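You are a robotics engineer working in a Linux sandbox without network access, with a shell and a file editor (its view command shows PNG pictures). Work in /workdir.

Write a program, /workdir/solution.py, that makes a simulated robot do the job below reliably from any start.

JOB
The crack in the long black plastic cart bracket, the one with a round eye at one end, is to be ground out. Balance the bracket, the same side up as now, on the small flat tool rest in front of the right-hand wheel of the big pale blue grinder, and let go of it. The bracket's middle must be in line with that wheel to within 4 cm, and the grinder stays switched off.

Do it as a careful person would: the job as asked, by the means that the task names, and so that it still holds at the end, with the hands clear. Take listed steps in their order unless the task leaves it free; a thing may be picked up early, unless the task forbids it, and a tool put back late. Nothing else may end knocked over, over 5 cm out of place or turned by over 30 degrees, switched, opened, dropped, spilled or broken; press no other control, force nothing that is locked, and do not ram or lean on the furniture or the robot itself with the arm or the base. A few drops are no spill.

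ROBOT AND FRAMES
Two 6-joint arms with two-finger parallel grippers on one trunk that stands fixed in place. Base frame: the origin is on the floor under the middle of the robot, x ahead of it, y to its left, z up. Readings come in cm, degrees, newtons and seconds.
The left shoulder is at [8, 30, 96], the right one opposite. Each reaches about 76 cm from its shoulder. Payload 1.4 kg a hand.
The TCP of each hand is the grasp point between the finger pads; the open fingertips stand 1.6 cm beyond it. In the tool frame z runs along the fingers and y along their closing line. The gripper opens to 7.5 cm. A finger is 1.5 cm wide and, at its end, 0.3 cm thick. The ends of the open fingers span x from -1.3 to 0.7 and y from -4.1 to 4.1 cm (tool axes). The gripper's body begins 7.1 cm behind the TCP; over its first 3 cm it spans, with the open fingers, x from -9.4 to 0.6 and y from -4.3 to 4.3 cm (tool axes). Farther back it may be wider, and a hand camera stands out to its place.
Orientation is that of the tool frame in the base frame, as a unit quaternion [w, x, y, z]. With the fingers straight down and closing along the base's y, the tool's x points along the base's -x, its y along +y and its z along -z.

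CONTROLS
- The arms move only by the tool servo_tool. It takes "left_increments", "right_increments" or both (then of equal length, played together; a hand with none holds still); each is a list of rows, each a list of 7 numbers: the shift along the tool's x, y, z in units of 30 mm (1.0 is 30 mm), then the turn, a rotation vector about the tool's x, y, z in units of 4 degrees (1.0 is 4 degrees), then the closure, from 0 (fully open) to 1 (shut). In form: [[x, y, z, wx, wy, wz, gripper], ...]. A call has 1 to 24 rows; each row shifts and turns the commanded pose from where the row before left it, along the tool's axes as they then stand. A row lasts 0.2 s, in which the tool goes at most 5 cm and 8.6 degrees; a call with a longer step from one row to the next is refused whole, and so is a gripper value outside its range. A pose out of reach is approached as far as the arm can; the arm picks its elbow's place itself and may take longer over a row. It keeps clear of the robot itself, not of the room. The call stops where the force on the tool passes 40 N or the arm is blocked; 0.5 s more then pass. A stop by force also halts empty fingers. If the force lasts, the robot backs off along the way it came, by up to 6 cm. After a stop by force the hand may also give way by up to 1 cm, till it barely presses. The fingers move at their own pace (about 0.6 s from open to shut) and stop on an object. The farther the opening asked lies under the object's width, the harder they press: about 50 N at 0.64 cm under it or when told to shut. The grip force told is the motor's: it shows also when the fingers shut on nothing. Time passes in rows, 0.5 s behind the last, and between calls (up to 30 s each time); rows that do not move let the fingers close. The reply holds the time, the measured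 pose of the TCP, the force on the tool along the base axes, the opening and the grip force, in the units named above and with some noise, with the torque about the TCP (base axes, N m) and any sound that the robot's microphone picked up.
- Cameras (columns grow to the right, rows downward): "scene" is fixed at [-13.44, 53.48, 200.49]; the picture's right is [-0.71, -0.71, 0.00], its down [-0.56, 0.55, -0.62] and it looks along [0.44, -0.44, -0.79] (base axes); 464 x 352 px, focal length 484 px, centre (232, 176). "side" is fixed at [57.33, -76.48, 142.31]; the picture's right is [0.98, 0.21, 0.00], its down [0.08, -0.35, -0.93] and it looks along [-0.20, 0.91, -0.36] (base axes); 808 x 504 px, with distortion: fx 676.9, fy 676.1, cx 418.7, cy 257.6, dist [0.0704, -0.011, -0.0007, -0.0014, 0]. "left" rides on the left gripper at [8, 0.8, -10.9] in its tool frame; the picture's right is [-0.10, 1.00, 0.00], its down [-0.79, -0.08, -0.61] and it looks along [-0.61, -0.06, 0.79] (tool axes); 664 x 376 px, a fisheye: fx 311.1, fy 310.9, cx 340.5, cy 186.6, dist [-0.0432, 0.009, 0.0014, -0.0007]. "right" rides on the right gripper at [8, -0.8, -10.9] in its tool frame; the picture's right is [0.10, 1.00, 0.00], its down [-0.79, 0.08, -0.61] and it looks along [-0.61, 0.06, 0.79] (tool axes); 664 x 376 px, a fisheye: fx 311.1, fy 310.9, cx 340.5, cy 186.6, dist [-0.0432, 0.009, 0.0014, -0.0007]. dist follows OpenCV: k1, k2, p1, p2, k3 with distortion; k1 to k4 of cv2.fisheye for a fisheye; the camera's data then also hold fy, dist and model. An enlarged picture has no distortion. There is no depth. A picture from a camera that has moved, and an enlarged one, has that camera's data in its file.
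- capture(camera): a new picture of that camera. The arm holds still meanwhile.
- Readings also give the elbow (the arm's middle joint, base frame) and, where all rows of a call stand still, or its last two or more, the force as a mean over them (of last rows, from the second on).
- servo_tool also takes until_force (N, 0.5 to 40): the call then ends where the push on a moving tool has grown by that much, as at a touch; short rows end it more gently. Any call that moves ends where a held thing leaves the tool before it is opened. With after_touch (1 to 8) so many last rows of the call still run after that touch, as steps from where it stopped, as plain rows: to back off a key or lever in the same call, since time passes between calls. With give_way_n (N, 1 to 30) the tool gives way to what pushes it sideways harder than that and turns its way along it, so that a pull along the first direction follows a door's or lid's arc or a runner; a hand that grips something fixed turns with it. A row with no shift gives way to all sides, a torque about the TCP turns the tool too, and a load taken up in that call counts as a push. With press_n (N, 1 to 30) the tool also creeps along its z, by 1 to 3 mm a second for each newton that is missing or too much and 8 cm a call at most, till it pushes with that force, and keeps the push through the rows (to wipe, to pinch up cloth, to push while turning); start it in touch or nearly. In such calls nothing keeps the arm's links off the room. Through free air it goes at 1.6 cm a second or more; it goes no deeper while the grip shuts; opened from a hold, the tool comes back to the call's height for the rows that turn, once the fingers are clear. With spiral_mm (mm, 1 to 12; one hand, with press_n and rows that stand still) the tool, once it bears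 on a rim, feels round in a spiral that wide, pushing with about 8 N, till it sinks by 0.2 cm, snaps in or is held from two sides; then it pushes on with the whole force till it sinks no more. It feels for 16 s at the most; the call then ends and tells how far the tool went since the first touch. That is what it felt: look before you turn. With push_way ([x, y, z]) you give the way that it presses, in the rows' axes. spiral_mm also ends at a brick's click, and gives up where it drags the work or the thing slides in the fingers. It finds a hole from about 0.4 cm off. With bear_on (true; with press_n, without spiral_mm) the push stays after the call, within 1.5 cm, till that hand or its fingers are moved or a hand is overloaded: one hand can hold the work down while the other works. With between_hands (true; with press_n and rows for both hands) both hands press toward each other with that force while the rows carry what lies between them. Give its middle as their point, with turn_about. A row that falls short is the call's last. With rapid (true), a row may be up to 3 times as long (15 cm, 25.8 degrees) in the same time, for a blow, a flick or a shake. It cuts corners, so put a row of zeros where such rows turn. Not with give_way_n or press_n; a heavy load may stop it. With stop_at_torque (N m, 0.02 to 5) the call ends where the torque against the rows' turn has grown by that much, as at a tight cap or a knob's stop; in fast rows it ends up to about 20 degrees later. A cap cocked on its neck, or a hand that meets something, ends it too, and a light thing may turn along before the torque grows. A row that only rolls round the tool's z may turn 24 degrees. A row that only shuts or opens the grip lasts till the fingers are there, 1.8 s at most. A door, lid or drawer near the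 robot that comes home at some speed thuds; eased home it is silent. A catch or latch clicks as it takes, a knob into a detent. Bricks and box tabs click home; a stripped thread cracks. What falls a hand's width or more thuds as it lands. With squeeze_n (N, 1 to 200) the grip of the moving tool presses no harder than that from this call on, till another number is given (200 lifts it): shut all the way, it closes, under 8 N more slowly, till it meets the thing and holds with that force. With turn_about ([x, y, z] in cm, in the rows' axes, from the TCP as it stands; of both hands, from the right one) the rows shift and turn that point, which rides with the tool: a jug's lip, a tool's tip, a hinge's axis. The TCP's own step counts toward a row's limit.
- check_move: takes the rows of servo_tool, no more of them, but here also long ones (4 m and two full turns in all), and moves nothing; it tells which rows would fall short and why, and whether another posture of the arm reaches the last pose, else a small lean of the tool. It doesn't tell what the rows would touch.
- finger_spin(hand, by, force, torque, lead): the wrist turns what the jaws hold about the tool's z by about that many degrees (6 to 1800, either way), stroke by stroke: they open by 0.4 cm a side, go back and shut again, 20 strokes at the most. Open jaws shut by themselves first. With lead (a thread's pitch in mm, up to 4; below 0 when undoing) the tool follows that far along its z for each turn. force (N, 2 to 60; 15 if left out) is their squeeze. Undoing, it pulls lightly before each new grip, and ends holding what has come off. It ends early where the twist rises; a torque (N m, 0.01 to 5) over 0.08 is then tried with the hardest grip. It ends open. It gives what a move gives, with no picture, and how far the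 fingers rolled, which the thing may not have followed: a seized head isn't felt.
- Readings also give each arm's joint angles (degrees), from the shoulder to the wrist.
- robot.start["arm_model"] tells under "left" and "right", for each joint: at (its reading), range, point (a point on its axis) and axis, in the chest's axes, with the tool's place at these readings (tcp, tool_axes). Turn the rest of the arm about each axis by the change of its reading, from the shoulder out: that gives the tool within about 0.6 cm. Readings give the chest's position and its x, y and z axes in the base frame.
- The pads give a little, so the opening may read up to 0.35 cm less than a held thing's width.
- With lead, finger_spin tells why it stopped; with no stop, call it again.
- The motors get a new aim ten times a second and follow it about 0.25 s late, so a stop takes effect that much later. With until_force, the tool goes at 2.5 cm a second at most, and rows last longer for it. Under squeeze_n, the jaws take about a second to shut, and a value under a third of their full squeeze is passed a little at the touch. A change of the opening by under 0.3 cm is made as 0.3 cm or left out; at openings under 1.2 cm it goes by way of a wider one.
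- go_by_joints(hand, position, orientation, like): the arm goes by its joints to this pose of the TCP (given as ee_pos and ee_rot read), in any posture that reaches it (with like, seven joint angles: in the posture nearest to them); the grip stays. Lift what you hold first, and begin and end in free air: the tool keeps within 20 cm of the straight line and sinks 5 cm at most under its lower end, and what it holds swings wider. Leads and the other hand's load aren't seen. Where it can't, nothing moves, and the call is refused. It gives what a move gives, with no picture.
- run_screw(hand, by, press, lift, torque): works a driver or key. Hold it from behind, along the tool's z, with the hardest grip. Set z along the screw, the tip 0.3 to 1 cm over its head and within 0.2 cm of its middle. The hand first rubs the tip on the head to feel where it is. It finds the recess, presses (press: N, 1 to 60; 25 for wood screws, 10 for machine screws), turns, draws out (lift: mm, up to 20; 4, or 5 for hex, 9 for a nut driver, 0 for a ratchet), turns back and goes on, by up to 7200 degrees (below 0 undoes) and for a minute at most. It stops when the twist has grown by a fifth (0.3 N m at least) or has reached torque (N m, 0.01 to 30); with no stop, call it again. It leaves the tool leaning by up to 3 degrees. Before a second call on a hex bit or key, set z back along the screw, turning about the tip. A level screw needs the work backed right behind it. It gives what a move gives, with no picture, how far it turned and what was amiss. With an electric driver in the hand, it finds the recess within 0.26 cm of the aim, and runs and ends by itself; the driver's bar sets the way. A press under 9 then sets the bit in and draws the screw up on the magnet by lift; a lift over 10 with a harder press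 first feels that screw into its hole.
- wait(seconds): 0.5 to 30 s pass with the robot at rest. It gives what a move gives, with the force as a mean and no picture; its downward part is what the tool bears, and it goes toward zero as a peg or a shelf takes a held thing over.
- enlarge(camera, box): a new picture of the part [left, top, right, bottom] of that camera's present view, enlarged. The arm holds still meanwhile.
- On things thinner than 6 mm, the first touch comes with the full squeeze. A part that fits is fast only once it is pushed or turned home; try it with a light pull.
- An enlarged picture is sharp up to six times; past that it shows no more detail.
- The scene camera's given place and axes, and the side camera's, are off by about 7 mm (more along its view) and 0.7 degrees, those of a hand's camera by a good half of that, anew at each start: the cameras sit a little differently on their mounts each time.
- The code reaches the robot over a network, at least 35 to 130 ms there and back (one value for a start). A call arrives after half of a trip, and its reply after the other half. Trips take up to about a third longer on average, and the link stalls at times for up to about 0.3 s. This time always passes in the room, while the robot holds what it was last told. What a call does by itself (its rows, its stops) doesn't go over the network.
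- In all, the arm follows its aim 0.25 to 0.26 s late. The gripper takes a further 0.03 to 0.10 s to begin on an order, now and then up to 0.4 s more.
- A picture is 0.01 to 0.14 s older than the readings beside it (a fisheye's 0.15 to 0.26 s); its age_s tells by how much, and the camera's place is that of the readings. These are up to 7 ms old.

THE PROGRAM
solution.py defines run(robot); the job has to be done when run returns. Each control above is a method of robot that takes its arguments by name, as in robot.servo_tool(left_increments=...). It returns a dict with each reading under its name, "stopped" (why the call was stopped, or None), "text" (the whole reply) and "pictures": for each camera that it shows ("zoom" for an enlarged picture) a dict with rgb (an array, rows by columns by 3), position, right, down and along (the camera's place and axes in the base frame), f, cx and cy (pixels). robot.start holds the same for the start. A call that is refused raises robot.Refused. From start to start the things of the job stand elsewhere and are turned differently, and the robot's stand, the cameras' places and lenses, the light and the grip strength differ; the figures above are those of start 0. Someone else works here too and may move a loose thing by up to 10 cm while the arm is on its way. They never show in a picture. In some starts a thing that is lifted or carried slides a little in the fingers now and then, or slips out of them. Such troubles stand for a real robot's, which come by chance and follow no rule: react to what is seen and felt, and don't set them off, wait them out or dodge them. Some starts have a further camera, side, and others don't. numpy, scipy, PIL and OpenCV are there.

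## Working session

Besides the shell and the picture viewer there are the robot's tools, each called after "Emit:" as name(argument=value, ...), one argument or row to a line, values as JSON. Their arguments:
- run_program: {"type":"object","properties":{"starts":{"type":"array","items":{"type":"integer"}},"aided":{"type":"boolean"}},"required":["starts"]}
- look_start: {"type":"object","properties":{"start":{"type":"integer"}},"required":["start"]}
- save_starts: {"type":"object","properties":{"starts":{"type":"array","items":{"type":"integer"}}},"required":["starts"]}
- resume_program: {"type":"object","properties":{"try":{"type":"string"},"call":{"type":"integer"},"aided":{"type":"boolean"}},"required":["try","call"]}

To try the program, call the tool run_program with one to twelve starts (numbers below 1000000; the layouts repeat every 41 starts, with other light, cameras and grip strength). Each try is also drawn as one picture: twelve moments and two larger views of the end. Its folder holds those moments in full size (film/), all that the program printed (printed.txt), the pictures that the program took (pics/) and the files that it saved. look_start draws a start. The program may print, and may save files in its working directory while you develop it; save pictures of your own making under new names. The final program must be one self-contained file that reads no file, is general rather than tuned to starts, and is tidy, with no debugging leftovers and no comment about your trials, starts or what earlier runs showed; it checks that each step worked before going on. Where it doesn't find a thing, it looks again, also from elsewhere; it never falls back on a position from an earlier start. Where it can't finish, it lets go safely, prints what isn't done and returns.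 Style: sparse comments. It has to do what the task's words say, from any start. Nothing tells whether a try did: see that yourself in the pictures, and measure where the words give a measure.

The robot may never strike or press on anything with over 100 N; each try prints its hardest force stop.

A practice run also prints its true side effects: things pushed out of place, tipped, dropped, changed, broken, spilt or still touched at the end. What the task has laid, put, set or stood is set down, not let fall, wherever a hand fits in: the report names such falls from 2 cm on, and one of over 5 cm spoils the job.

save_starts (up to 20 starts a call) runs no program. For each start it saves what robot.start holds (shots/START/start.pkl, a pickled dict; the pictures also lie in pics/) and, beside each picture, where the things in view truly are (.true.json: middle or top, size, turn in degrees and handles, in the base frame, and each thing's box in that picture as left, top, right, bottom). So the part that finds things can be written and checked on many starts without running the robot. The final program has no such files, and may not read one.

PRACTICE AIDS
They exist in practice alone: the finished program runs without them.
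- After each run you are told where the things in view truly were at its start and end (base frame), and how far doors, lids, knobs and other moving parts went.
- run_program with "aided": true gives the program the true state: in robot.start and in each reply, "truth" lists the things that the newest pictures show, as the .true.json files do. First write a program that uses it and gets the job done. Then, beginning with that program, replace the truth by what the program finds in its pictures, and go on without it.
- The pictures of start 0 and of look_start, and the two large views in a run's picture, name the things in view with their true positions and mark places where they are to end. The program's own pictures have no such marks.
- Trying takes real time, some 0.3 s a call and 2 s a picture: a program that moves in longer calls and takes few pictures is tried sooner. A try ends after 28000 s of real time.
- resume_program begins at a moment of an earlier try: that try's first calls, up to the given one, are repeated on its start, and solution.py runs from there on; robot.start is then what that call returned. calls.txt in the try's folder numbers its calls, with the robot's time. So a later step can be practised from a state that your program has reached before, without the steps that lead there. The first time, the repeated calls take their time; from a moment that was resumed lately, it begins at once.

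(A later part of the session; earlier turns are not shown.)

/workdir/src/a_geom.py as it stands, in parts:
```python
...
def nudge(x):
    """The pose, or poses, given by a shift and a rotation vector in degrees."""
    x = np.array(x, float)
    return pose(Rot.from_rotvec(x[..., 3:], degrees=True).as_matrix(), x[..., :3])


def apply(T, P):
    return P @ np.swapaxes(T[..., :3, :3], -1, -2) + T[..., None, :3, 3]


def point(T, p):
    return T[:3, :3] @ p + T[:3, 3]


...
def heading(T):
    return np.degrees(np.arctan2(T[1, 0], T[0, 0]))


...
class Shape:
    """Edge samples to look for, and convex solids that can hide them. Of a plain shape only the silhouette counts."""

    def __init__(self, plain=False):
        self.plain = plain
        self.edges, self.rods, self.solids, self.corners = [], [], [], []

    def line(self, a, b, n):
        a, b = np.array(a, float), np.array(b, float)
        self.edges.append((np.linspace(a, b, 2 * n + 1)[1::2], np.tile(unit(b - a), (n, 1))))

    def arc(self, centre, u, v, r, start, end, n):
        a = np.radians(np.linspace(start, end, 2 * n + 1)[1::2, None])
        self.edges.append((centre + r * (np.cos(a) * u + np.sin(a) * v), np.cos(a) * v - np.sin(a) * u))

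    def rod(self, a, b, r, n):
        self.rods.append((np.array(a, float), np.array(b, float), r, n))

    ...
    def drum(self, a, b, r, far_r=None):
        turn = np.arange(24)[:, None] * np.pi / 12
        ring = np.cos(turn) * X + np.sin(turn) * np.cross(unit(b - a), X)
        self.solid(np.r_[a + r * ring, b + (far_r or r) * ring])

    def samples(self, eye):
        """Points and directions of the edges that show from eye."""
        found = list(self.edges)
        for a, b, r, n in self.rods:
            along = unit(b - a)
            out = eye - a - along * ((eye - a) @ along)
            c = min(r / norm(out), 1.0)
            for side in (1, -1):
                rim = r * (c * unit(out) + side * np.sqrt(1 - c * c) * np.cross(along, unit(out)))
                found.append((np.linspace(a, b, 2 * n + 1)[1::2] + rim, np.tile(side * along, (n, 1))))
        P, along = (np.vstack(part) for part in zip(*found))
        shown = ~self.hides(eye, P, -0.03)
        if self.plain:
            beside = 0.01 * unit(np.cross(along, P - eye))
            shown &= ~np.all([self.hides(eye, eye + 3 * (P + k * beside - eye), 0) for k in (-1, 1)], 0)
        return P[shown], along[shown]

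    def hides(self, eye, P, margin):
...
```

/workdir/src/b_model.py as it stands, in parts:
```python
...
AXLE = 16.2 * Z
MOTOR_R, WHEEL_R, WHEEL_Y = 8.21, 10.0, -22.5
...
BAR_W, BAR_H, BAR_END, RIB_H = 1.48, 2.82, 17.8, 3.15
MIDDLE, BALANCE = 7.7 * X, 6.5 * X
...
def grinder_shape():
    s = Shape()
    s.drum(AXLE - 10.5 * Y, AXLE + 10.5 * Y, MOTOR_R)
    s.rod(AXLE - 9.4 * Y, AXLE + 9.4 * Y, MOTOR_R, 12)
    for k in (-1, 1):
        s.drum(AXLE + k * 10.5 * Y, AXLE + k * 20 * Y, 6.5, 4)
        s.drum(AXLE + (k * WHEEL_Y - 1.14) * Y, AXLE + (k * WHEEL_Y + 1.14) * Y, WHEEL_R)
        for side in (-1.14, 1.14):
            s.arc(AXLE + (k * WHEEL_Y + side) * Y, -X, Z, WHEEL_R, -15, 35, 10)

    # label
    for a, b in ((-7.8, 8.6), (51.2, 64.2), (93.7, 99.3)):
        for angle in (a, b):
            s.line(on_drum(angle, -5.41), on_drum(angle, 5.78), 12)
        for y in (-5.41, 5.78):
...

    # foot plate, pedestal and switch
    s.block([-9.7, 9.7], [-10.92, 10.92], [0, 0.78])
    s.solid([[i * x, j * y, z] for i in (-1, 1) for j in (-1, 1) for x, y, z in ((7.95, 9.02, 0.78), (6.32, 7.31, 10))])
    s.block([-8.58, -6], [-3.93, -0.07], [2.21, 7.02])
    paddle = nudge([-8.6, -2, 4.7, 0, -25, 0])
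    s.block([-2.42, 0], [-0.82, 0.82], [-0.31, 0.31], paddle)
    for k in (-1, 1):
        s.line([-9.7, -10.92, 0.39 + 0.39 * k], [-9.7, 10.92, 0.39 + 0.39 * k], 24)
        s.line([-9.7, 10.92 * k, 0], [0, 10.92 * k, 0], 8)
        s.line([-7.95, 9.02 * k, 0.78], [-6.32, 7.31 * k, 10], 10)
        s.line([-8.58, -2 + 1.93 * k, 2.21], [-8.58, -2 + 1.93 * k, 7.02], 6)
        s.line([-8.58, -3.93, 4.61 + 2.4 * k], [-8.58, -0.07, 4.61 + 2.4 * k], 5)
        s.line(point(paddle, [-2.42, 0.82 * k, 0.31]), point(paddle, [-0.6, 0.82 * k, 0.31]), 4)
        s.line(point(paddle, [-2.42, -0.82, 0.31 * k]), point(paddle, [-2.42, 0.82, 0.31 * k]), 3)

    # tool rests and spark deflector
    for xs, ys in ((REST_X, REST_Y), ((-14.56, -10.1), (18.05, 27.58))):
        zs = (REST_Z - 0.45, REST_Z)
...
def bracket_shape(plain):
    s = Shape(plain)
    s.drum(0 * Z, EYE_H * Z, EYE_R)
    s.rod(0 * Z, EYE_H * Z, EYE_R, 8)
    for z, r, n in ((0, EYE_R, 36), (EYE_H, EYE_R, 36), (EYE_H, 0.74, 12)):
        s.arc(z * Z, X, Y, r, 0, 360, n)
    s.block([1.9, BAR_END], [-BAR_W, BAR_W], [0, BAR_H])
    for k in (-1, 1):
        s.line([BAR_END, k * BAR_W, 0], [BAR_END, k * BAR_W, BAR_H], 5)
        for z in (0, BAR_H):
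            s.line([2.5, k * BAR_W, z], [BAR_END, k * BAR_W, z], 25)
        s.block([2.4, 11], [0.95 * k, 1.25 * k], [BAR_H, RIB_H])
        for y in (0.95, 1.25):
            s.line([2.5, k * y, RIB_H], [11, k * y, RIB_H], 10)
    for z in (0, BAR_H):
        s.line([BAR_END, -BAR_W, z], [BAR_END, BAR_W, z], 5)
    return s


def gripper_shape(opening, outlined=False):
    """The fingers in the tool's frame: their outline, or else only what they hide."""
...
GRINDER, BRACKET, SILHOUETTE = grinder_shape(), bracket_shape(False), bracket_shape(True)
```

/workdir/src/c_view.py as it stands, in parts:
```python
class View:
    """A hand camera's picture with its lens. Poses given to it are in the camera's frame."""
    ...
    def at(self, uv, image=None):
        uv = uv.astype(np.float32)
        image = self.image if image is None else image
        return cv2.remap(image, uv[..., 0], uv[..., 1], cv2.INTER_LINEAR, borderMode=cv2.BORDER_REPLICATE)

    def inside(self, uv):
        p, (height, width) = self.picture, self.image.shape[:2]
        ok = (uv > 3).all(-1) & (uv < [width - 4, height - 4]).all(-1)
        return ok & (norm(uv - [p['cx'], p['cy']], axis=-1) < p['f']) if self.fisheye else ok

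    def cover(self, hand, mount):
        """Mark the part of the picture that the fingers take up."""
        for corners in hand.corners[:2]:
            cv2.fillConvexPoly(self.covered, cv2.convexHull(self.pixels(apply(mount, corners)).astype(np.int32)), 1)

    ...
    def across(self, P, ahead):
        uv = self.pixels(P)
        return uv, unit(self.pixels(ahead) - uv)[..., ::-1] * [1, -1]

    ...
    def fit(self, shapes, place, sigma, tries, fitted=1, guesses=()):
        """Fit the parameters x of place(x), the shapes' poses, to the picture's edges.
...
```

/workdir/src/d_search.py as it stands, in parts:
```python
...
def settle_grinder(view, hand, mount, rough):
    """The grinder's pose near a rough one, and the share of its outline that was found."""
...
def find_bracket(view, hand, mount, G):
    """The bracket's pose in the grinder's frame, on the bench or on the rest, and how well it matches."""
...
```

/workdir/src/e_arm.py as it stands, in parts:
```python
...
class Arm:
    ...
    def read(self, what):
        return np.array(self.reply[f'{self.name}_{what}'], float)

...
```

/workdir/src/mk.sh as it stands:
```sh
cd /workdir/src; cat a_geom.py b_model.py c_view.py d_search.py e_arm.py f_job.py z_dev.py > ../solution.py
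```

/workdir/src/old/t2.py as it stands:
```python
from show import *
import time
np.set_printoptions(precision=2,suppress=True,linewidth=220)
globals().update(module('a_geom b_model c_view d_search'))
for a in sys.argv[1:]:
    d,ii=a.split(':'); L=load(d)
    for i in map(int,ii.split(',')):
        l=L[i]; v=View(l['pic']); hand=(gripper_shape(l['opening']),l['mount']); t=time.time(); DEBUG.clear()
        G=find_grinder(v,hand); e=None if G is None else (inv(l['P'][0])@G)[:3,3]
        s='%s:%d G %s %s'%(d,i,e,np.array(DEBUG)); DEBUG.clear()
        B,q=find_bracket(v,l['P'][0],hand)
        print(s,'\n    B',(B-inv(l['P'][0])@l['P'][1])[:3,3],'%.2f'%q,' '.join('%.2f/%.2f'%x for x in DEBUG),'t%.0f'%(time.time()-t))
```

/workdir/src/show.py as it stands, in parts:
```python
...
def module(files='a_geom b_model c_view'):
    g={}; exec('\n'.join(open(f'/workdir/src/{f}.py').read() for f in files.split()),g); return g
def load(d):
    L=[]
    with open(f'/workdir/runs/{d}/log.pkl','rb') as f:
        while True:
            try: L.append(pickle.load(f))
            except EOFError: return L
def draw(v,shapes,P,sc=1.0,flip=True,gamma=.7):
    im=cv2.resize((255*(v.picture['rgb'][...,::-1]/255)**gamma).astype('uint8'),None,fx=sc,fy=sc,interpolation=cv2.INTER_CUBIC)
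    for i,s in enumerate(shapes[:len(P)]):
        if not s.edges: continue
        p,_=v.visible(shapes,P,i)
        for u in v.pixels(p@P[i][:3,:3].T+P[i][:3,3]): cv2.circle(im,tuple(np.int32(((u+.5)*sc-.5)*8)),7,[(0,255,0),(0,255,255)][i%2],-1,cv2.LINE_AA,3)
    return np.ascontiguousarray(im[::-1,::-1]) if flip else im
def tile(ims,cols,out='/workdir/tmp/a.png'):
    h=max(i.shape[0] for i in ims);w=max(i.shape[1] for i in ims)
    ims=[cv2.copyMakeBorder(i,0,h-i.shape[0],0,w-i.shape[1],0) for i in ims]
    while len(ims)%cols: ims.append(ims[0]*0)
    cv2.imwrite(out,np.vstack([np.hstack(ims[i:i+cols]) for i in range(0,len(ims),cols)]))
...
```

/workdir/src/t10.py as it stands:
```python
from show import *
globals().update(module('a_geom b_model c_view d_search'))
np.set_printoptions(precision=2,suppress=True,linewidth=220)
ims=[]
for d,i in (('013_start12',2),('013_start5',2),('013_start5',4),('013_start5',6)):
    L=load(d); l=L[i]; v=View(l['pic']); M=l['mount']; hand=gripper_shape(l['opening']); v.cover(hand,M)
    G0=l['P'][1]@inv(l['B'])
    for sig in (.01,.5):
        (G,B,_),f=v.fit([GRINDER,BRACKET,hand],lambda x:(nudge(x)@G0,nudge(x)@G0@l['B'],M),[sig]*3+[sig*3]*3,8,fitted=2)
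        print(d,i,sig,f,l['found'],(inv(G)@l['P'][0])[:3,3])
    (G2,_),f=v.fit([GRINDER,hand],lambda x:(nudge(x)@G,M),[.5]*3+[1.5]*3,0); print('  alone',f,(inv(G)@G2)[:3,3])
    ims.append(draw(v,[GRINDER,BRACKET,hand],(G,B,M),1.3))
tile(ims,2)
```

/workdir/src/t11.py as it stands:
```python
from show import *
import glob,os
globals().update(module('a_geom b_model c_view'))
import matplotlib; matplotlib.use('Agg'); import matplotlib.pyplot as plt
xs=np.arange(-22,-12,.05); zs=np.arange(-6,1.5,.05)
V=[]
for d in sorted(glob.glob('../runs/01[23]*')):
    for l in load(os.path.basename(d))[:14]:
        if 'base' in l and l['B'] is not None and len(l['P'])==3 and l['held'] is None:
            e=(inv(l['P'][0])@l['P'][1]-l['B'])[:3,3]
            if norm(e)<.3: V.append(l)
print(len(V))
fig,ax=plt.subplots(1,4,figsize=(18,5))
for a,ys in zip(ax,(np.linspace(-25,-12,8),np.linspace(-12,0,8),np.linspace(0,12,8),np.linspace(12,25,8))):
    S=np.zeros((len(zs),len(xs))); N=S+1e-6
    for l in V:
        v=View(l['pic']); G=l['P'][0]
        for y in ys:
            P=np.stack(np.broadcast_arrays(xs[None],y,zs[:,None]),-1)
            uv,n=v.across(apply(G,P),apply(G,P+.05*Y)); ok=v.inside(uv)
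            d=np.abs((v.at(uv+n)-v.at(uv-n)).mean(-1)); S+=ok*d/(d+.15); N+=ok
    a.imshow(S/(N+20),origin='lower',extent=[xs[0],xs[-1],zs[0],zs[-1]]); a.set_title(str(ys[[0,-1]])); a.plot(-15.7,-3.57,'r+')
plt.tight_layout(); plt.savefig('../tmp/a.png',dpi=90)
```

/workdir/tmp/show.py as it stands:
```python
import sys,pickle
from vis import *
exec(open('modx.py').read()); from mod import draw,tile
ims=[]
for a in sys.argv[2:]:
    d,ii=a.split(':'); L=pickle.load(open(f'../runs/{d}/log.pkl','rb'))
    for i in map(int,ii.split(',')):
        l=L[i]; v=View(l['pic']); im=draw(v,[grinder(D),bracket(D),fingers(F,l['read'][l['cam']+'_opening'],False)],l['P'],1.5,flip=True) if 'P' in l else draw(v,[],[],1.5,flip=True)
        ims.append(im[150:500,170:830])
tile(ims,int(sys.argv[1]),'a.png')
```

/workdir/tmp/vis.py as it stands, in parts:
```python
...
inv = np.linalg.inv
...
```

View /workdir/tmp/a.png

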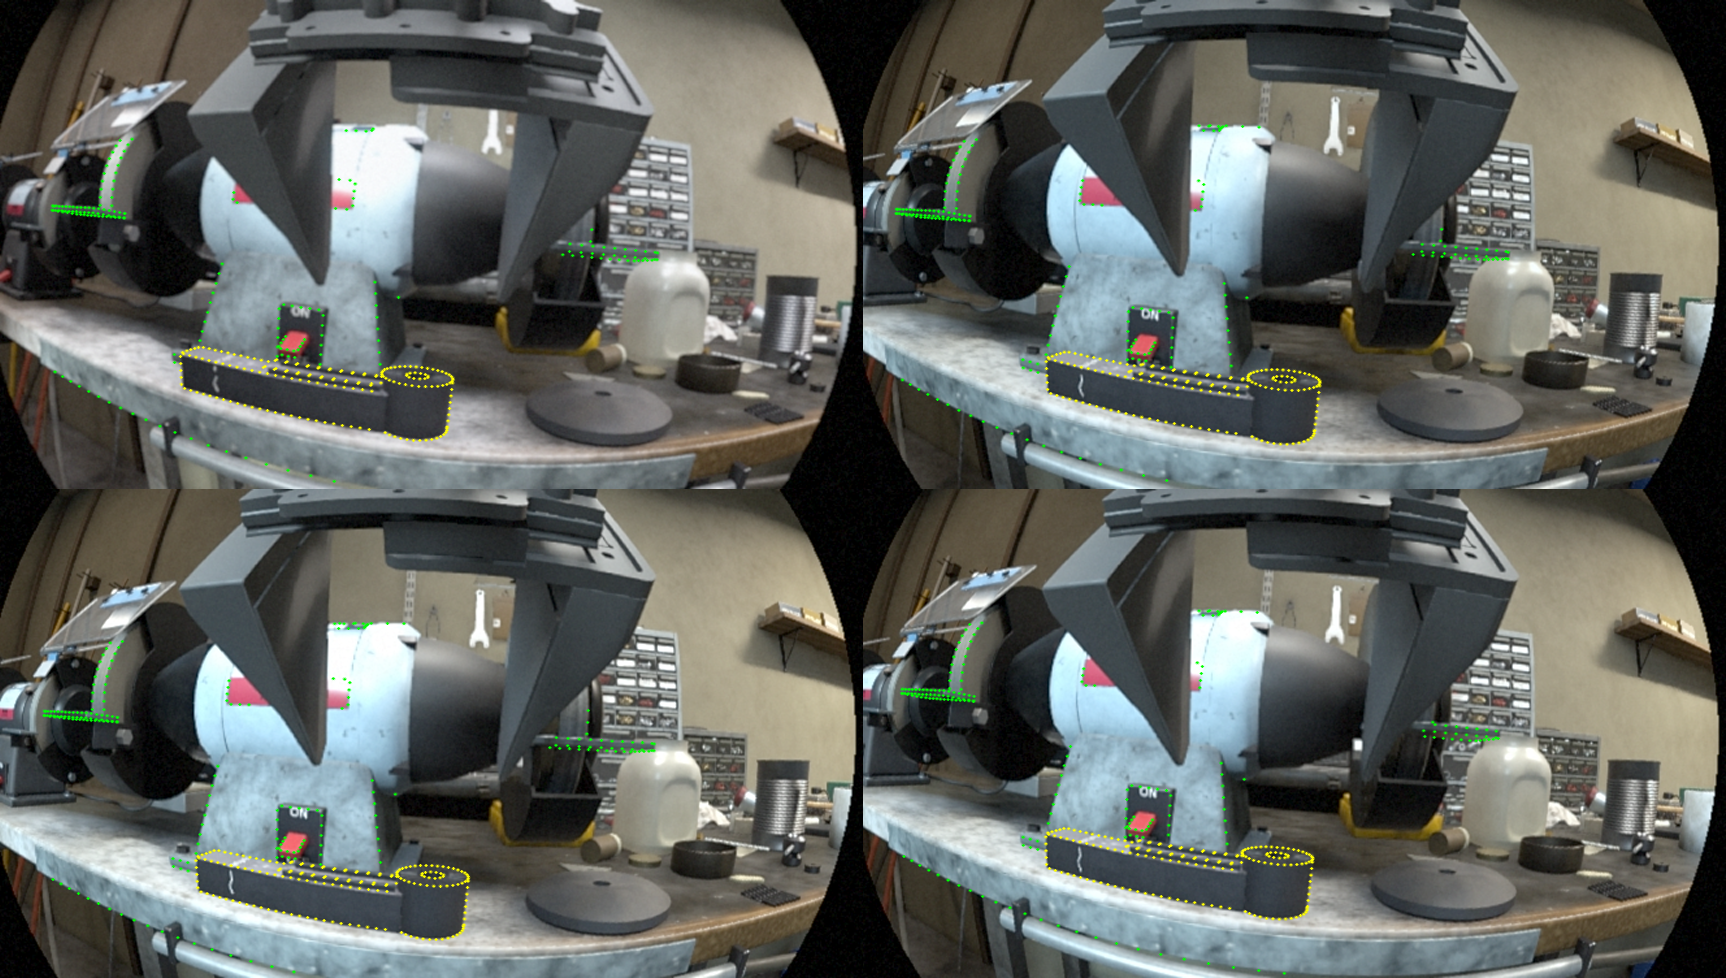

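```bash
cd /workdir/src; python3 - <<'EOF'
s=open('t11.py').read()
s=s.replace("import matplotlib; matplotlib.use('Agg'); import matplotlib.pyplot as plt\n","")
s=s.replace("fig,ax=plt.subplots(1,4,figsize=(18,5))","ims=[]; ax=range(4)")
i=s.index("    a.imshow")
s=s[:i]+"""    M=S/(N+20); im=cv2.applyColorMap((255*M/.7).clip(0,255).astype('uint8')[::-1],cv2.COLORMAP_JET); im=cv2.resize(im,None,fx=2,fy=2)
    cv2.drawMarker(im,(int((-15.7+22)*40),int((1.5+3.57)*40)),(255,255,255),0,8); ims.append(im)
    for z0,z1 in ((-6,-1.2),(-1.2,1.5)):
        m=M*((zs>z0)&(zs<z1))[:,None]; j,i=np.unravel_index(m.argmax(),m.shape); print(ys[[0,-1]],'%.2f %.2f %.2f'%(xs[i],zs[j],m.max()))
tile(ims,4)
"""
open('t11.py','w').write(s)
EOF
python3 t11.py
```

```text
103
[-25. -12.] -15.70 -4.05 0.71
[-25. -12.] -14.45 0.05 0.64
[-12.   0.] -16.25 -3.65 0.71
[-12.   0.] -14.70 -0.00 0.68
[ 0. 12.] -16.25 -3.40 0.58
[ 0. 12.] -15.90 -0.70 0.54
[12. 25.] -15.90 -3.40 0.52
[12. 25.] -15.85 -0.70 0.50
```

View /workdir/tmp/a.png

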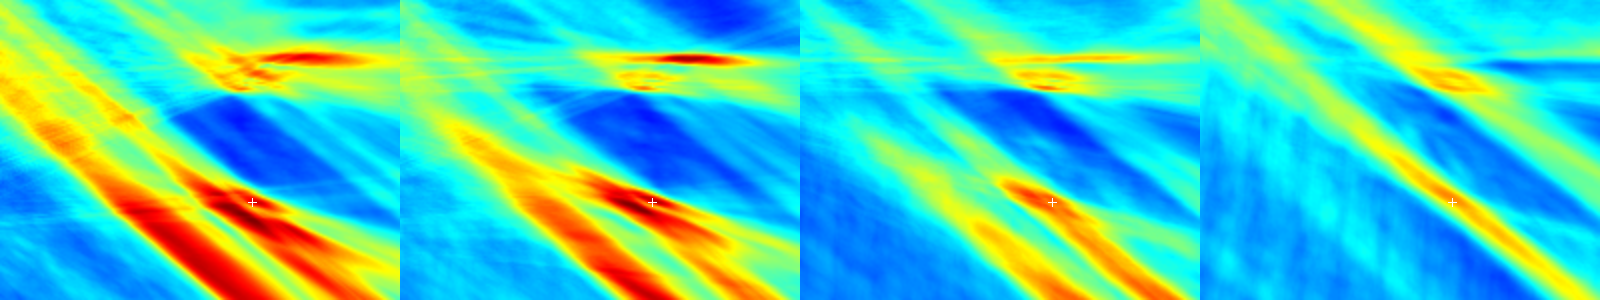

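```bash
cd /workdir/src; python3 - <<'EOF'
from show import *
globals().update(module('a_geom b_model c_view d_search'))
L=load('013_start12'); l=L[2]; v=View(l['pic']); M=l['mount']; hand=gripper_shape(l['opening'])
G0=l['P'][1]@inv(l['B'])
(G,B,_),f=v.fit([GRINDER,BRACKET,hand],lambda x:(nudge(x)@G0,nudge(x)@G0@l['B'],M),[.5]*3+[1.5]*3,8,fitted=2)
im=draw(v,[GRINDER,BRACKET,hand],(G,B,M),2.4)
cv2.imwrite('../tmp/a.png',im[150:,:1400])
EOF
```

```text
(no output)
```

View /workdir/tmp/a.png

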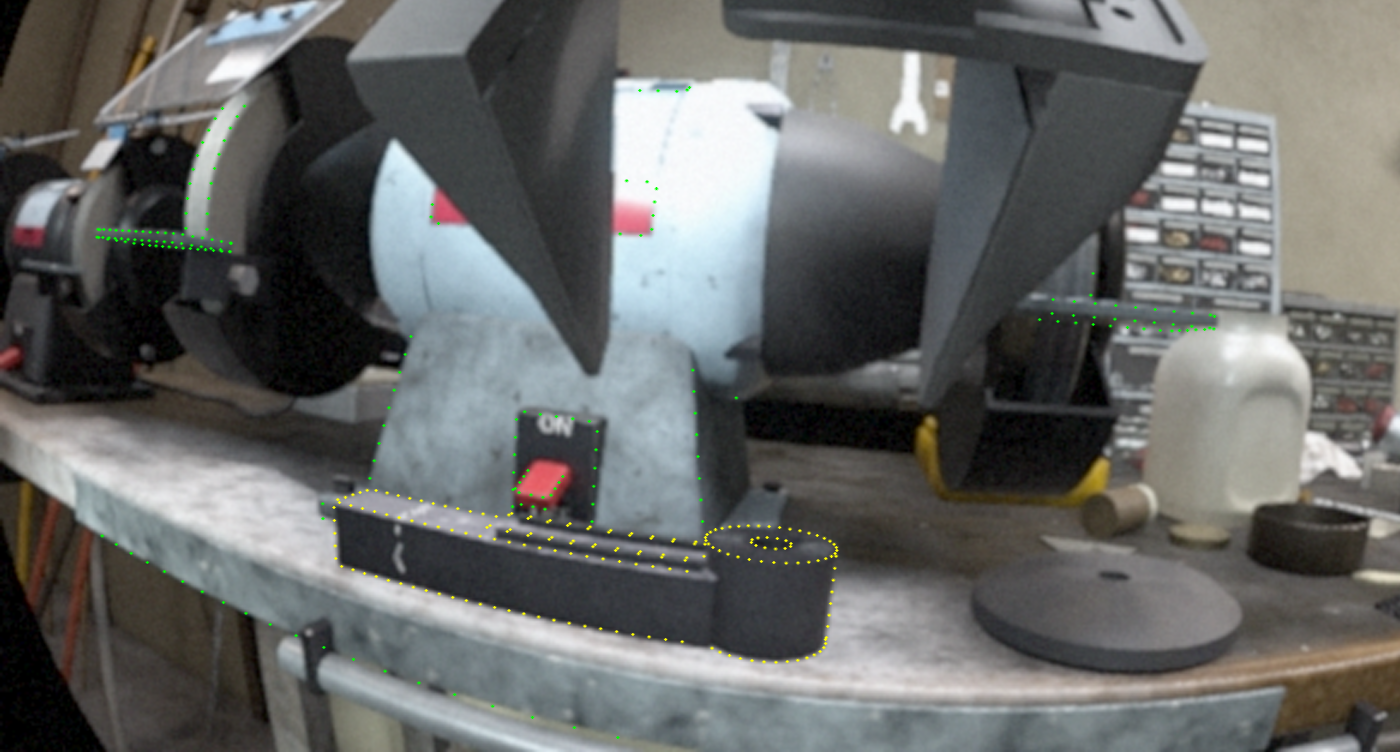

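```bash
cd /workdir/src; cat > t12.py <<'EOF'
from show import *
import glob,os
globals().update(module('a_geom b_model c_view'))
ys=np.arange(8,14,.04); rs=np.arange(5,9.5,.04)
V=[]
for d in sorted(glob.glob('../runs/01[23]*')):
    for l in load(os.path.basename(d)):
        if 'base' in l and l['B'] is not None and len(l['P'])==3:
            e=(inv(l['P'][0])@l['P'][1]-l['B'])[:3,3]
            if norm(e)<.3: V.append(l)
print(len(V)); ims=[]
for k in (-1,1):
  for outside in (0,1):
    S=np.zeros((len(rs),len(ys))); N=S+1e-6; c=0
    for l in V[::2]:
        G=l['P'][0]; eye=inv(G)[:3,3]
        if (k*eye[1]>10)!=outside: continue
        v=View(l['pic']); hand=gripper_shape(l['opening']); v.cover(hand,l['mount']); c+=1
        a0=np.arctan2(eye[2]-16.2,-eye[0])
        for a in a0+np.radians(np.linspace(-55,55,9)):
            if a<-.9: continue
            R,Yy=np.meshgrid(rs,ys,indexing='ij')
            P=np.stack([-R*np.cos(a),k*Yy,16.2+R*np.sin(a)],-1); t=np.array([np.sin(a),0,np.cos(a)])
            uv,n=v.across(apply(G,P),apply(G,P+.05*t)); ok=v.inside(uv)&(v.at(uv,v.covered)==0)
            d=np.abs((v.at(uv+n)-v.at(uv-n)).mean(-1)); S+=ok*d/(d+.4); N+=ok
    M=S/(N+20); im=cv2.applyColorMap((255*M/.6).clip(0,255).astype('uint8')[::-1],cv2.COLORMAP_JET); ims.append(cv2.resize(im,None,fx=2.5,fy=2.5))
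    j,i=np.unravel_index(M.argmax(),M.shape); print(k,outside,c,'y %.2f r %.2f %.2f'%(ys[i],rs[j],M.max()))
tile(ims,4)
EOF
python3 t12.py
```

```text
261
-1 0 50 y 10.16 r 7.32 0.30
-1 1 81 y 10.16 r 7.08 0.33
1 0 128 y 9.96 r 7.60 0.52
1 1 3 y 10.04 r 5.00 0.19
```

View /workdir/tmp/a.png

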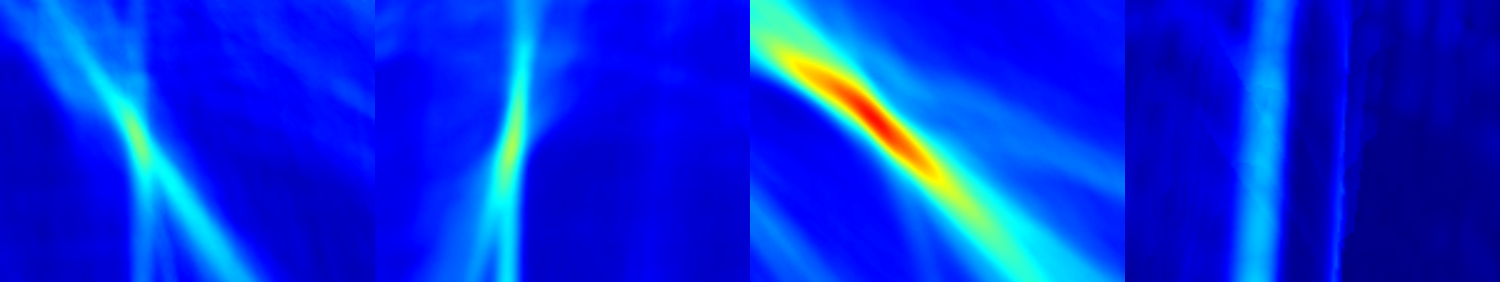

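```bash
cd /workdir/src; python3 - <<'EOF'
s=open('b_model.py').read()
s=s.replace("s.drum(AXLE - 10.5 * Y, AXLE + 10.5 * Y, MOTOR_R)","s.drum(AXLE - 8.9 * Y, AXLE + 8.9 * Y, MOTOR_R)")
s=s.replace("s.rod(AXLE - 9.4 * Y, AXLE + 9.4 * Y, MOTOR_R, 12)","s.rod(AXLE - 8.9 * Y, AXLE + 8.9 * Y, MOTOR_R, 12)")
s=s.replace("        s.drum(AXLE + k * 10.5 * Y, AXLE + k * 20 * Y, 6.5, 4)\n","        s.arc(AXLE + k * 10.12 * Y, -X, Z, 7.35, -50, 70, 24)\n        s.drum(AXLE + k * 8.9 * Y, AXLE + k * 20 * Y, 7.2, 4)\n")
open('b_model.py','w').write(s)
EOF
python3 t10.py; P="sway=[.3]*3+[1.]*3,slide=[.03,.05,.05,2,.5,.5],lie=[.05,.05,.25]"; python3 t9.py "v=1,$P" '012*' '013*'; cat t2.py
```

```text
013_start12 2 0.01 [0.52 0.7 ] [np.float64(0.6402490131219915)] [1.02 0.25 0.03]
013_start12 2 0.5 [0.73 0.75] [np.float64(0.6402490131219915)] [0.38 0.24 0.05]
  alone [0.67] [ 0.1  -0.01  0.11]
013_start5 2 0.01 [0.68 0.75] [np.float64(0.6317266116610583)] [1.42 0.68 0.05]
013_start5 2 0.5 [0.77 0.77] [np.float64(0.6317266116610583)] [1.32 0.62 0.33]
  alone [0.67] [-0.07 -0.03  0.01]
013_start5 4 0.01 [0.61 0.72] [np.float64(0.6493050939602392)] [1.35 0.62 0.04]
013_start5 4 0.5 [0.76 0.76] [np.float64(0.6493050939602392)] [0.79 0.48 0.1 ]
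  alone [0.68] [ 0.02 -0.02  0.06]
013_start5 6 0.01 [0.69 0.72] [np.float64(0.6376988924266256)] [0.38 0.   0.04]
013_start5 6 0.5 [0.76 0.77] [np.float64(0.6376988924266256)] [-0.18 -0.12  0.03]
  alone [0.68] [0.   0.   0.02]
012_start15 lying max [0.1 0.1 0.1 1.1 0. ] minshare [0.67 0.7 ] held max [0.7 0.3 0.1 1.5 1.8] minshare [0.69 0.48]
012_start20 lying max [0.1 0.1 0.1 0.8 0. ] minshare [0.68 0.71] held max [0.3 0.1 0.2 1.2 3.2] minshare [0.72 0.71]
012_start23 lying max [0.1 0.2 0.1 1.  0. ] minshare [0.66 0.75] held max [0.4 0.2 0.3 1.1 4.6] minshare [0.69 0.69]
012_start3 lying max [0.6 0.2 0.1 1.  0. ] minshare [0.7  0.66] held max [0.6 0.2 0.1 1.  2.2] minshare [0.73 0.7 ]
012_start7 lying max [0.4 0.1 0.1 1.6 0. ] minshare [0.62 0.71] held max [0.5 0.3 0.6 1.7 2.4] minshare [0.61 0.61]
012_start9 lying max [0.4 0.2 0.  1.9 0. ] minshare [0.65 0.63] held max [0.2 0.1 0.2 1.1 1.9] minshare [0.71 0.68]
013_start10 lying max [0.3 0.3 0.1 1.  0. ] minshare [0.7  0.69] held max [0.4 0.4 0.3 2.7 2.2] minshare [0.71 0.74]
013_start11 lying max [ 0.6  0.2  0.1  1.3 10. ] minshare [0.68 0.6 ] held max [0.8 0.5 0.2 1.5 3. ] minshare [0.72 0.67]
013_start12 lying max [1.  0.2 0.1 3.2 0. ] minshare [0.69 0.6 ] held max [0.4 0.4 0.2 2.3 5.4] minshare [0.72 0.65]
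013_start2 lying max [0.  0.1 0.1 1.  0. ] minshare [0.65 0.76] held max [0.3 0.2 0.2 0.9 1.6] minshare [0.7  0.67]
013_start5 lying max [0.5 0.4 0.1 1.2 0. ] minshare [0.65 0.61] held max [0.7 0.5 0.1 1.2 2. ] minshare [0.71 0.71]
013_start6 lying max [0.1 0.1 0.1 0.5 0. ] minshare [0.67 0.74] held max [0.5 0.2 0.2 1.1 2.2] minshare [0.69 0.74]
v=1,sway=[.3]*3+[1.]*3,slide=[.03,.05,.05,2,.5,.5],lie=[.05,.05,.25] lying rms [0.2  0.09 0.03 0.81 0.76] held rms [0.26 0.14 0.11 0.8  1.36]
from show import *
import time,glob,os
np.set_printoptions(precision=2,suppress=True,linewidth=220)
globals().update(module('a_geom b_model c_view d_search'))
def gerr(G,T):
    p=np.array([[-12,-22,13],[-12,0,0.]]); return norm(apply(inv(T)@G,p)-p,axis=1).max()
mode=sys.argv[1]
for d in sorted(sum([glob.glob('../runs/'+a) for a in sys.argv[2:]],[])):
    d=os.path.basename(d); L=load(d)
    for i,l in enumerate(L):
        far=l['stack'][0] in('locate','survey')
        v=View(l['pic']); hand=gripper_shape(l['opening']); M=l['mount']; v.cover(hand,M); t=time.time(); DEBUG.clear()
        if mode=='g' and far:
            R=guess_grinder(v); G,q=settle_grinder(v,hand,M,R); f=on_drum(0,0); print(point(R,f)-point(l['P'][0],f),Rot.from_matrix((R@inv(l['P'][0]))[:3,:3]).as_rotvec(degrees=True).round(0),end=' '); print(d,i,l['cam'][0],l['stack'][0],'%.2f -> %.2f err %.1f t%.1f'%(l['found'][0],q,gerr(G,l['P'][0]),time.time()-t),' '.join('%.0f/%.0f'%(100*a,100*b) for a,b in DEBUG))
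        if mode=='b' and l['held'] is None and (far or norm(l['P'][1][:3,3])>13):
            B,q=find_bracket(v,hand,M,l['P'][0]); T=inv(l['P'][0])@l['P'][1]
            print(d[4:],i,l['cam'][0],l['stack'][0][:4],'d%.0f'%norm(l['P'][1][:3,3]),'z%.0f'%T[2,3],'err %.1f q %.2f'%(norm((B-T)[:3,3]),q),' '.join('%.0f/%.0f'%tuple(100*np.array(max(DEBUG[k:k+2],key=np.prod))) for k in (0,2,4,6)),'t%.0f'%(time.time()-t))
```

```bash
cd /workdir/src; cat > t13.py <<'EOF'
# search views: error of the bracket's place with and without the foot plate, before and after a joint fit
from show import *
import glob,os,copy
from multiprocessing import Pool
np.set_printoptions(precision=2,suppress=True,linewidth=220)
g=module('a_geom b_model c_view d_search'); globals().update(g)
FULL=GRINDER; BARE=copy.deepcopy(FULL); BARE.edges=[e for e in FULL.edges if not (e[0][:,2].max()<.9 and e[0][:,2].min()>-1)]
def one(a):
    d,i=a; l=load(d)[i]; v=View(l['pic']); M=l['mount']; hand=gripper_shape(l['opening']); v.cover(hand,M); out=[]
    rough=nudge(np.random.default_rng(i).normal(size=6)*[.5,.5,.5,1,1,1])@l['P'][0]
    def err(B): return [*(point(B,MIDDLE)-point(l['B'],MIDDLE))[:2],(heading(B)-heading(l['B'])+180)%360-180]
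    for S in (FULL,BARE):
        g['GRINDER']=S
        G,q=settle_grinder(v,hand,M,rough); B,m=find_bracket(v,hand,M,G)
        def place(x):
            h=nudge(x[:6])@G; return h,h@B@nudge([x[6],x[7],0,0,0,x[8]]),M
        (G2,B2,_),f=v.fit([FULL,BRACKET,hand],place,[.5]*3+[1.5]*3+[.5,.3,1],12,fitted=2)
        out.append([q,m,*err(B),*f,*err(inv(G2)@B2)])
    return d,i,l['stack'][0],np.array(out)
jobs=[]
for d in sorted(glob.glob('../runs/01[23]*')):
    d=os.path.basename(d)
    jobs+=[(d,i) for i,l in enumerate(load(d)) if 'base' in l and len(l['found'])==1 and l['B'] is not None]
A=[]
for d,i,s,o in Pool(2).imap(one,jobs):
    A.append(o); print(d[4:],i,s[:4],*[' '.join('%.2f'%x if k in(0,1,5,6) else '%4.1f'%x for k,x in enumerate(r)).replace('0.','.')+' |' for r in o])
print(np.sqrt((np.array(A)**2).mean(0)))
EOF
time python3 t13.py
```

```text
start10 1 surv .76 .38 -.2 -.0 -1.1 .78 .79 -.1  .0 -1.2 | .77 .38 -.1 -.0 -1.2 .78 .79 -.1  .0 -1.2 |
start10 2 appr .75 .40 -.2  .1 -.9 .79 .82 -.1  .1 -.6 | .79 .41 -.1  .1 -.6 .79 .82 -.1  .1 -.5 |
start11 1 surv .73 .39 -.2  .0 -1.0 .76 .79 -.2  .0 -.9 | .76 .39 -.2  .0 -1.0 .76 .78 -.2  .0 -.9 |
start11 2 appr .73 .39 -.4  .2  .4 .78 .81 -.0  .1  .1 | .77 .38 -.3  .2  .2 .78 .81 -.0  .1  .1 |
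start11 20 surv .73 .42 -.1  .1 -.3 .77 .80 -.1  .1 -.1 | .76 .42  .1  .0  .4 .77 .80  .1  .0  .3 |
start11 21 appr .73 .36 -.4  .1 -.7 .76 .78 -.1  .1 -.8 | .77 .37 -.3  .1 -.9 .76 .78 -.1  .0 -.9 |
start11 72 surv .74 .27 -.2 -.3 -2.2 .75 .78 -.1 -.2 -1.7 | .75 .28 -.1 -.1 -1.2 .75 .79 -.0 -.1 -1.1 |
start11 73 appr .75 .33 -.5  .2  .1 .77 .77 -.3  .2  .1 | .78 .33 -.4  .2 -.3 .77 .78 -.3  .2  .0 |
start11 86 surv .73 .27 -.3 -.1 -1.6 .76 .74 -.2 -.1 -1.4 | .75 .28 -.2 -.1 -1.6 .76 .74 -.2 -.1 -1.4 |
start11 87 appr .77 .34 -.4  .2 -.0 .78 .78 -.3  .2  .3 | .79 .34 -.3  .3 -.2 .78 .78 -.3  .2  .3 |
start12 1 surv .70 .37  .0  .1 -1.0 .72 .77  .0  .1 -.9 | .72 .37  .1  .1 -.9 .72 .77  .0  .1 -.9 |
start12 2 appr .67 .34 -.4  .2  .1 .74 .74  .0  .1  .0 | .73 .34 -.1  .2  .4 .74 .74  .0  .2  .3 |
start2 1 surv .74 .38 -.3 -.0 -1.3 .77 .80 -.2  .0 -1.3 | .76 .38 -.2 -.0 -1.3 .77 .80 -.2  .0 -1.3 |
start2 3 surv .73 .35 -.1 -.1 -.3 .76 .75 -.0 -.1 -.1 | .75 .36 -.1 -.1 -.1 .76 .75 -.0 -.1 -.1 |
start2 4 appr .70 .39 -.1 -.1  .0 .75 .80 -.1 -.1 -.1 | .74 .39 -.1 -.1  .0 .75 .80 -.1 -.1 -.1 |
start5 1 surv .74 .38 -.2  .0 -.5 .76 .80 -.2  .0 -.5 | .76 .38 -.2  .0 -.5 .76 .80 -.2  .0 -.5 |
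start5 2 appr .67 .34 -.7  .2 -.6 .78 .78 -.1  .1 -.1 | .77 .34  .0  .1  .1 .77 .78  .1  .1  .3 |
start5 3 surv .72 .38 -.1  .1  .4 .76 .79 -.1  .1  .4 | .76 .39 -.1  .1  .4 .76 .79 -.1  .1  .4 |
start5 4 appr .68 .34 -.3  .1 -.5 .77 .77  .0  .1  .1 | .76 .34  .1  .1  .2 .76 .77  .2  .1  .5 |
start5 5 surv .70 .35 -.2 -.0 -.6 .75 .80 -.2  .0 -.6 | .75 .36 -.2 -.0 -.6 .75 .80 -.2  .0 -.6 |
start5 6 appr .64 .26 -1.2  .3 -1.7 .76 .76 -.2  .1 -.6 | .77 .31 -.2  .1 -.2 .76 .77 -.1  .1 -.1 |
start5 21 surv .74 .38 -.0  .1 -1.4 .76 .80 -.1  .1 -1.3 | .76 .38 -.1  .0 -1.3 .76 .80 -.1  .1 -1.3 |
start5 22 appr .69 .34 -.3  .2 -.2 .75 .78 -.0  .2 -.5 | .75 .34 -.2  .2 -.5 .75 .78 -.0  .2 -.5 |
start6 1 surv .75 .38 -.2 -.0 -1.2 .77 .76 -.2 -.0 -1.1 | .77 .38 -.2 -.0 -1.3 .77 .76 -.2 -.0 -1.2 |
start6 3 surv .76 .39  .1 -.2  .3 .77 .77  .1 -.2  .2 | .77 .39  .2 -.2  .1 .78 .77  .1 -.2  .1 |
start6 4 appr .74 .40 -.2 -.1 -.2 .77 .80 -.1 -.1 -.2 | .76 .34  .1 -.3  .8 .77 .80 -.1 -.1 -.1 |
[[0.72 0.36 0.36 0.15 0.91 0.76 0.78 0.15 0.11 0.77]
 [0.76 0.36 0.19 0.13 0.77 0.76 0.78 0.15 0.1  0.72]]
real	1m51.459s
user	3m28.600s
sys	0m9.049s
```

```bash
cd /workdir/src; cp b_model.py /workdir/tmp/b_foot.py; python3 - <<'EOF'
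s=open('b_model.py').read()
s=s.replace("        s.line([-9.7, -10.92, 0.39 + 0.39 * k], [-9.7, 10.92, 0.39 + 0.39 * k], 24)\n        s.line([-9.7, 10.92 * k, 0], [0, 10.92 * k, 0], 8)\n","")
open('b_model.py','w').write(s)
EOF
P="sway=[.3]*3+[1.]*3,slide=[.03,.05,.05,2,.5,.5],lie=[.05,.05,.25]"; python3 t9.py "v=1,$P" '012*' '013*'
```

```text
012_start15 lying max [0.1 0.1 0.1 1.1 0. ] minshare [0.68 0.7 ] held max [0.4 0.1 0.1 1.5 2. ] minshare [0.7  0.48]
012_start20 lying max [0.2 0.1 0.1 0.9 0. ] minshare [0.7  0.71] held max [0.3 0.2 0.2 1.2 2.8] minshare [0.71 0.71]
012_start23 lying max [0.1 0.1 0.1 1.1 0. ] minshare [0.64 0.75] held max [0.6 0.2 0.2 1.4 4.7] minshare [0.65 0.69]
012_start3 lying max [0.6 0.2 0.1 1.  0. ] minshare [0.69 0.68] held max [0.6 0.2 0.1 0.9 2.2] minshare [0.73 0.7 ]
012_start7 lying max [0.4 0.1 0.1 1.7 0. ] minshare [0.62 0.7 ] held max [0.5 0.3 0.3 1.3 2.9] minshare [0.58 0.61]
012_start9 lying max [0.3 0.2 0.  1.9 0. ] minshare [0.66 0.63] held max [0.2 0.1 0.2 1.1 2.1] minshare [0.71 0.68]
013_start10 lying max [0.3 0.3 0.1 1.  0. ] minshare [0.7  0.69] held max [0.4 0.4 0.2 0.9 2.7] minshare [0.71 0.74]
013_start11 lying max [ 0.6  0.2  0.1  1.3 10. ] minshare [0.68 0.6 ] held max [0.8 0.5 0.2 1.6 3. ] minshare [0.72 0.69]
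013_start12 lying max [1.  0.2 0.1 3.2 0. ] minshare [0.68 0.6 ] held max [0.4 0.4 0.2 2.4 5.7] minshare [0.71 0.64]
013_start2 lying max [0.4 0.1 0.1 1.1 0. ] minshare [0.65 0.73] held max [0.3 0.1 0.2 1.2 2.5] minshare [0.67 0.67]
013_start5 lying max [0.5 0.4 0.1 1.2 0. ] minshare [0.64 0.61] held max [0.7 0.5 0.1 1.2 2. ] minshare [0.71 0.71]
013_start6 lying max [0.1 0.1 0.1 0.7 0. ] minshare [0.66 0.75] held max [0.8 0.3 0.2 1.9 5.8] minshare [0.65 0.71]
v=1,sway=[.3]*3+[1.]*3,slide=[.03,.05,.05,2,.5,.5],lie=[.05,.05,.25] lying rms [0.21 0.09 0.03 0.81 0.76] held rms [0.27 0.15 0.1  0.82 1.5 ]
```

```bash
cd /workdir/src; P="sway=[.3]*3+[1.]*3,slide=[.03,.05,.05,2,.5,.5],lie=[.05,.05,.25]"; python3 t9.py "v=2,$P" 012_start15 013_start6 | grep -v -e appro -e grasp | sed 's/  */ /g;s/0\././g' | cut -c1-110
```

```text
15 bring [.72 .79] e[ .19 .11 -.03 -1.47] tip [-.02 .06 2.63] roll 1 tilt 1/0
16 bring [.7 .8] e[ .27 .06 -.01 -1.51] tip [-.01 .05 2.62] roll -0 tilt 0/1
17 bring [.74 .48] e[ .34 .05 .01 -.94] tip [-.03 -.02 2.71] roll -1 tilt 2/0
18 bring [.73 .74] e[ .35 -.01 -.07 -1.4 ] tip [-.02 .11 2.93] roll 1 tilt 1/3
19 bring [.72 .75] e[ .26 .11 -.09 -1.08] tip [-.03 .26 2.99] roll 2 tilt 2/1
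20 bring [.78 .73] e[ .04 .02 -.05 -.69] tip [-.02 .25 3.01] roll 2 tilt 2/0
21 bring [.77 .79] e[ .06 .02 .05 -.17] tip [-.06 .27 3.02] roll 4 tilt 4/4
22 bring [.81 .77] e[.08 .03 .01 .03] tip [-.1 .29 3.03] roll 2 tilt 2/1
23 bring [.8 .78] e[ .26 .02 -.09 .51] tip [-.13 .32 3.02] roll 3 tilt 3/1
24 bring [.81 .76] e[-.05 -.04 -.05 -.25] tip [-.13 .34 3.1 ] roll -0 tilt 1/1
25 bring [.81 .77] e[-.04 -.03 -.02 -.26] tip [-.13 .32 3.1 ] roll -1 tilt 1/1
26 bring [.79 .77] e[-.1 .04 -.09 -.57] tip [-.13 .31 3.1 ] roll -0 tilt 0/1
27 bring [.8 .77] e[-.14 .01 -.06 -.61] tip [-.13 .3 3.09] roll 0 tilt 1/1
28 set_d [.79 .72] e[-.07 .02 -.1 -.45] tip [.08 .58 3.97] roll -0 tilt 0/0
29 withd [.75 .78] e[-.09 .08 -.1 -.54] tip [-.34 .07 9.44] roll -0 tilt 0/0
30 withd [.78 .7 ] e[-.05 .02 -.1 -.44] tip [ -.35 -12.67 9.56] roll -0 tilt 0/0
012_start15 lying max [.1 .1 .1 1.1 . ] minshare [.68 .7 ] held max [.4 .1 .1 1.5 2. ] minshare [.7 .48]
15 bring [.72 .8 ] e[ .27 .12 -.08 -1.25] tip [-.07 -.04 2.6 ] roll 1 tilt 1/1
16 bring [.71 .81] e[ .35 .17 -.14 -1.46] tip [-.06 -.06 2.6 ] roll -1 tilt 1/3
17 bring [.71 .76] e[ .48 .17 -.07 -1.51] tip [-.06 -.09 2.52] roll 1 tilt 1/4
18 bring [.65 .76] e[ .67 .27 .02 -1.38] tip [-.05 -.07 2.51] roll -0 tilt 2/8
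19 bring [.66 .82] e[ .79 .24 .12 -1.84] tip [-.04 -.05 2.51] roll 2 tilt 2/5
20 bring [.77 .73] e[ .3 .04 .12 -.98] tip [-.05 -.06 2.52] roll 1 tilt 2/4
21 bring [.79 .76] e[ .28 -. .09 -1.4 ] tip [-.04 -.08 2.5 ] roll 2 tilt 3/3
22 bring [.81 .71] e[ .27 -.05 .12 -1.45] tip [-.06 -.05 2.56] roll 1 tilt 2/4
23 bring [.81 .75] e[ .16 -.06 .1 -1.55] tip [-.1 -.04 2.5 ] roll 2 tilt 2/4
24 bring [.8 .71] e[ .14 -.01 .1 -1.66] tip [-.12 -.04 2.49] roll 2 tilt 2/4
25 bring [.79 .75] e[ .1 .04 .22 -1.91] tip [-.13 -.03 2.51] roll 2 tilt 2/4
26 bring [.81 .76] e[ .05 .04 .08 -1.21] tip [-.13 .01 2.62] roll -2 tilt 2/4
27 bring [.8 .78] e[ .03 .05 .03 -1.03] tip [-.13 .02 2.68] roll -5 tilt 5/4
28 advan [.78 .75] e[ .09 .04 -.1 -.66] tip [ 2.71 -14.7 8.59] roll -0 tilt 0/0
013_start6 lying max [.1 .1 .1 .7 . ] minshare [.66 .75] held max [.8 .3 .2 1.9 5.8] minshare [.65 .71]
v=2,sway=[.3]*3+[1.]*3,slide=[.03,.05,.05,2,.5,.5],lie=[.05,.05,.25] lying rms [.06 .06 .04 .51 . ] held rms [
```

```bash
cd /workdir/src; python3 - <<'EOF'
s=open('a_geom.py').read()
s=s.replace("            shown &= ~np.all([self.hides(eye, eye + 3 * (P + k * beside - eye), 0) for k in (-1, 1)], 0)\n",
"            inner = np.all([self.hides(eye, eye + 3 * (P + k * beside - eye), 0) for k in (-1, 1)], 0)\n            shown &= ~inner | (np.abs(along[:, 2]) > 0.9)\n")
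s=s.replace("Of a plain shape only the silhouette counts.","Of a plain shape only the silhouette and upright edges count.")
open('a_geom.py','w').write(s)
s=open('b_model.py').read()
s=s.replace("        s.line([BAR_END, k * BAR_W, 0], [BAR_END, k * BAR_W, BAR_H], 5)\n","        for x, n in ((1.9, 10), (BAR_END, 5)):\n            s.line([x, k * BAR_W, 0], [x, k * BAR_W, BAR_H], n)\n")
open('b_model.py','w').write(s)
EOF
for sl in "[.03,.05,.05,2,.5,.5]" "[.05,.1,.1,4,1,1]" "[.03,.1,.15,5,1,.5],tries=12"; do python3 t9.py "sway=[.3]*3+[1.]*3,lie=[.05,.05,.25],slide=$sl" '012*' '013*'; done
```

```text
sway=[.3]*3+[1.]*3,lie=[.05,.05,.25],slide=[.03,.05,.05,2,.5,.5] lying rms [0.22 0.11 0.03 0.77 0.76] held rms [0.3  0.15 0.12 0.97 1.31]
sway=[.3]*3+[1.]*3,lie=[.05,.05,.25],slide=[.05,.1,.1,4,1,1] lying rms [0.21 0.11 0.03 0.75 0.76] held rms [0.28 0.15 0.12 0.85 1.7 ]
sway=[.3]*3+[1.]*3,lie=[.05,.05,.25],slide=[.03,.1,.15,5,1,.5],tries=12 lying rms [0.21 0.11 0.03 0.76 0.76] held rms [0.29 0.15 0.12 0.89 1.66]
```

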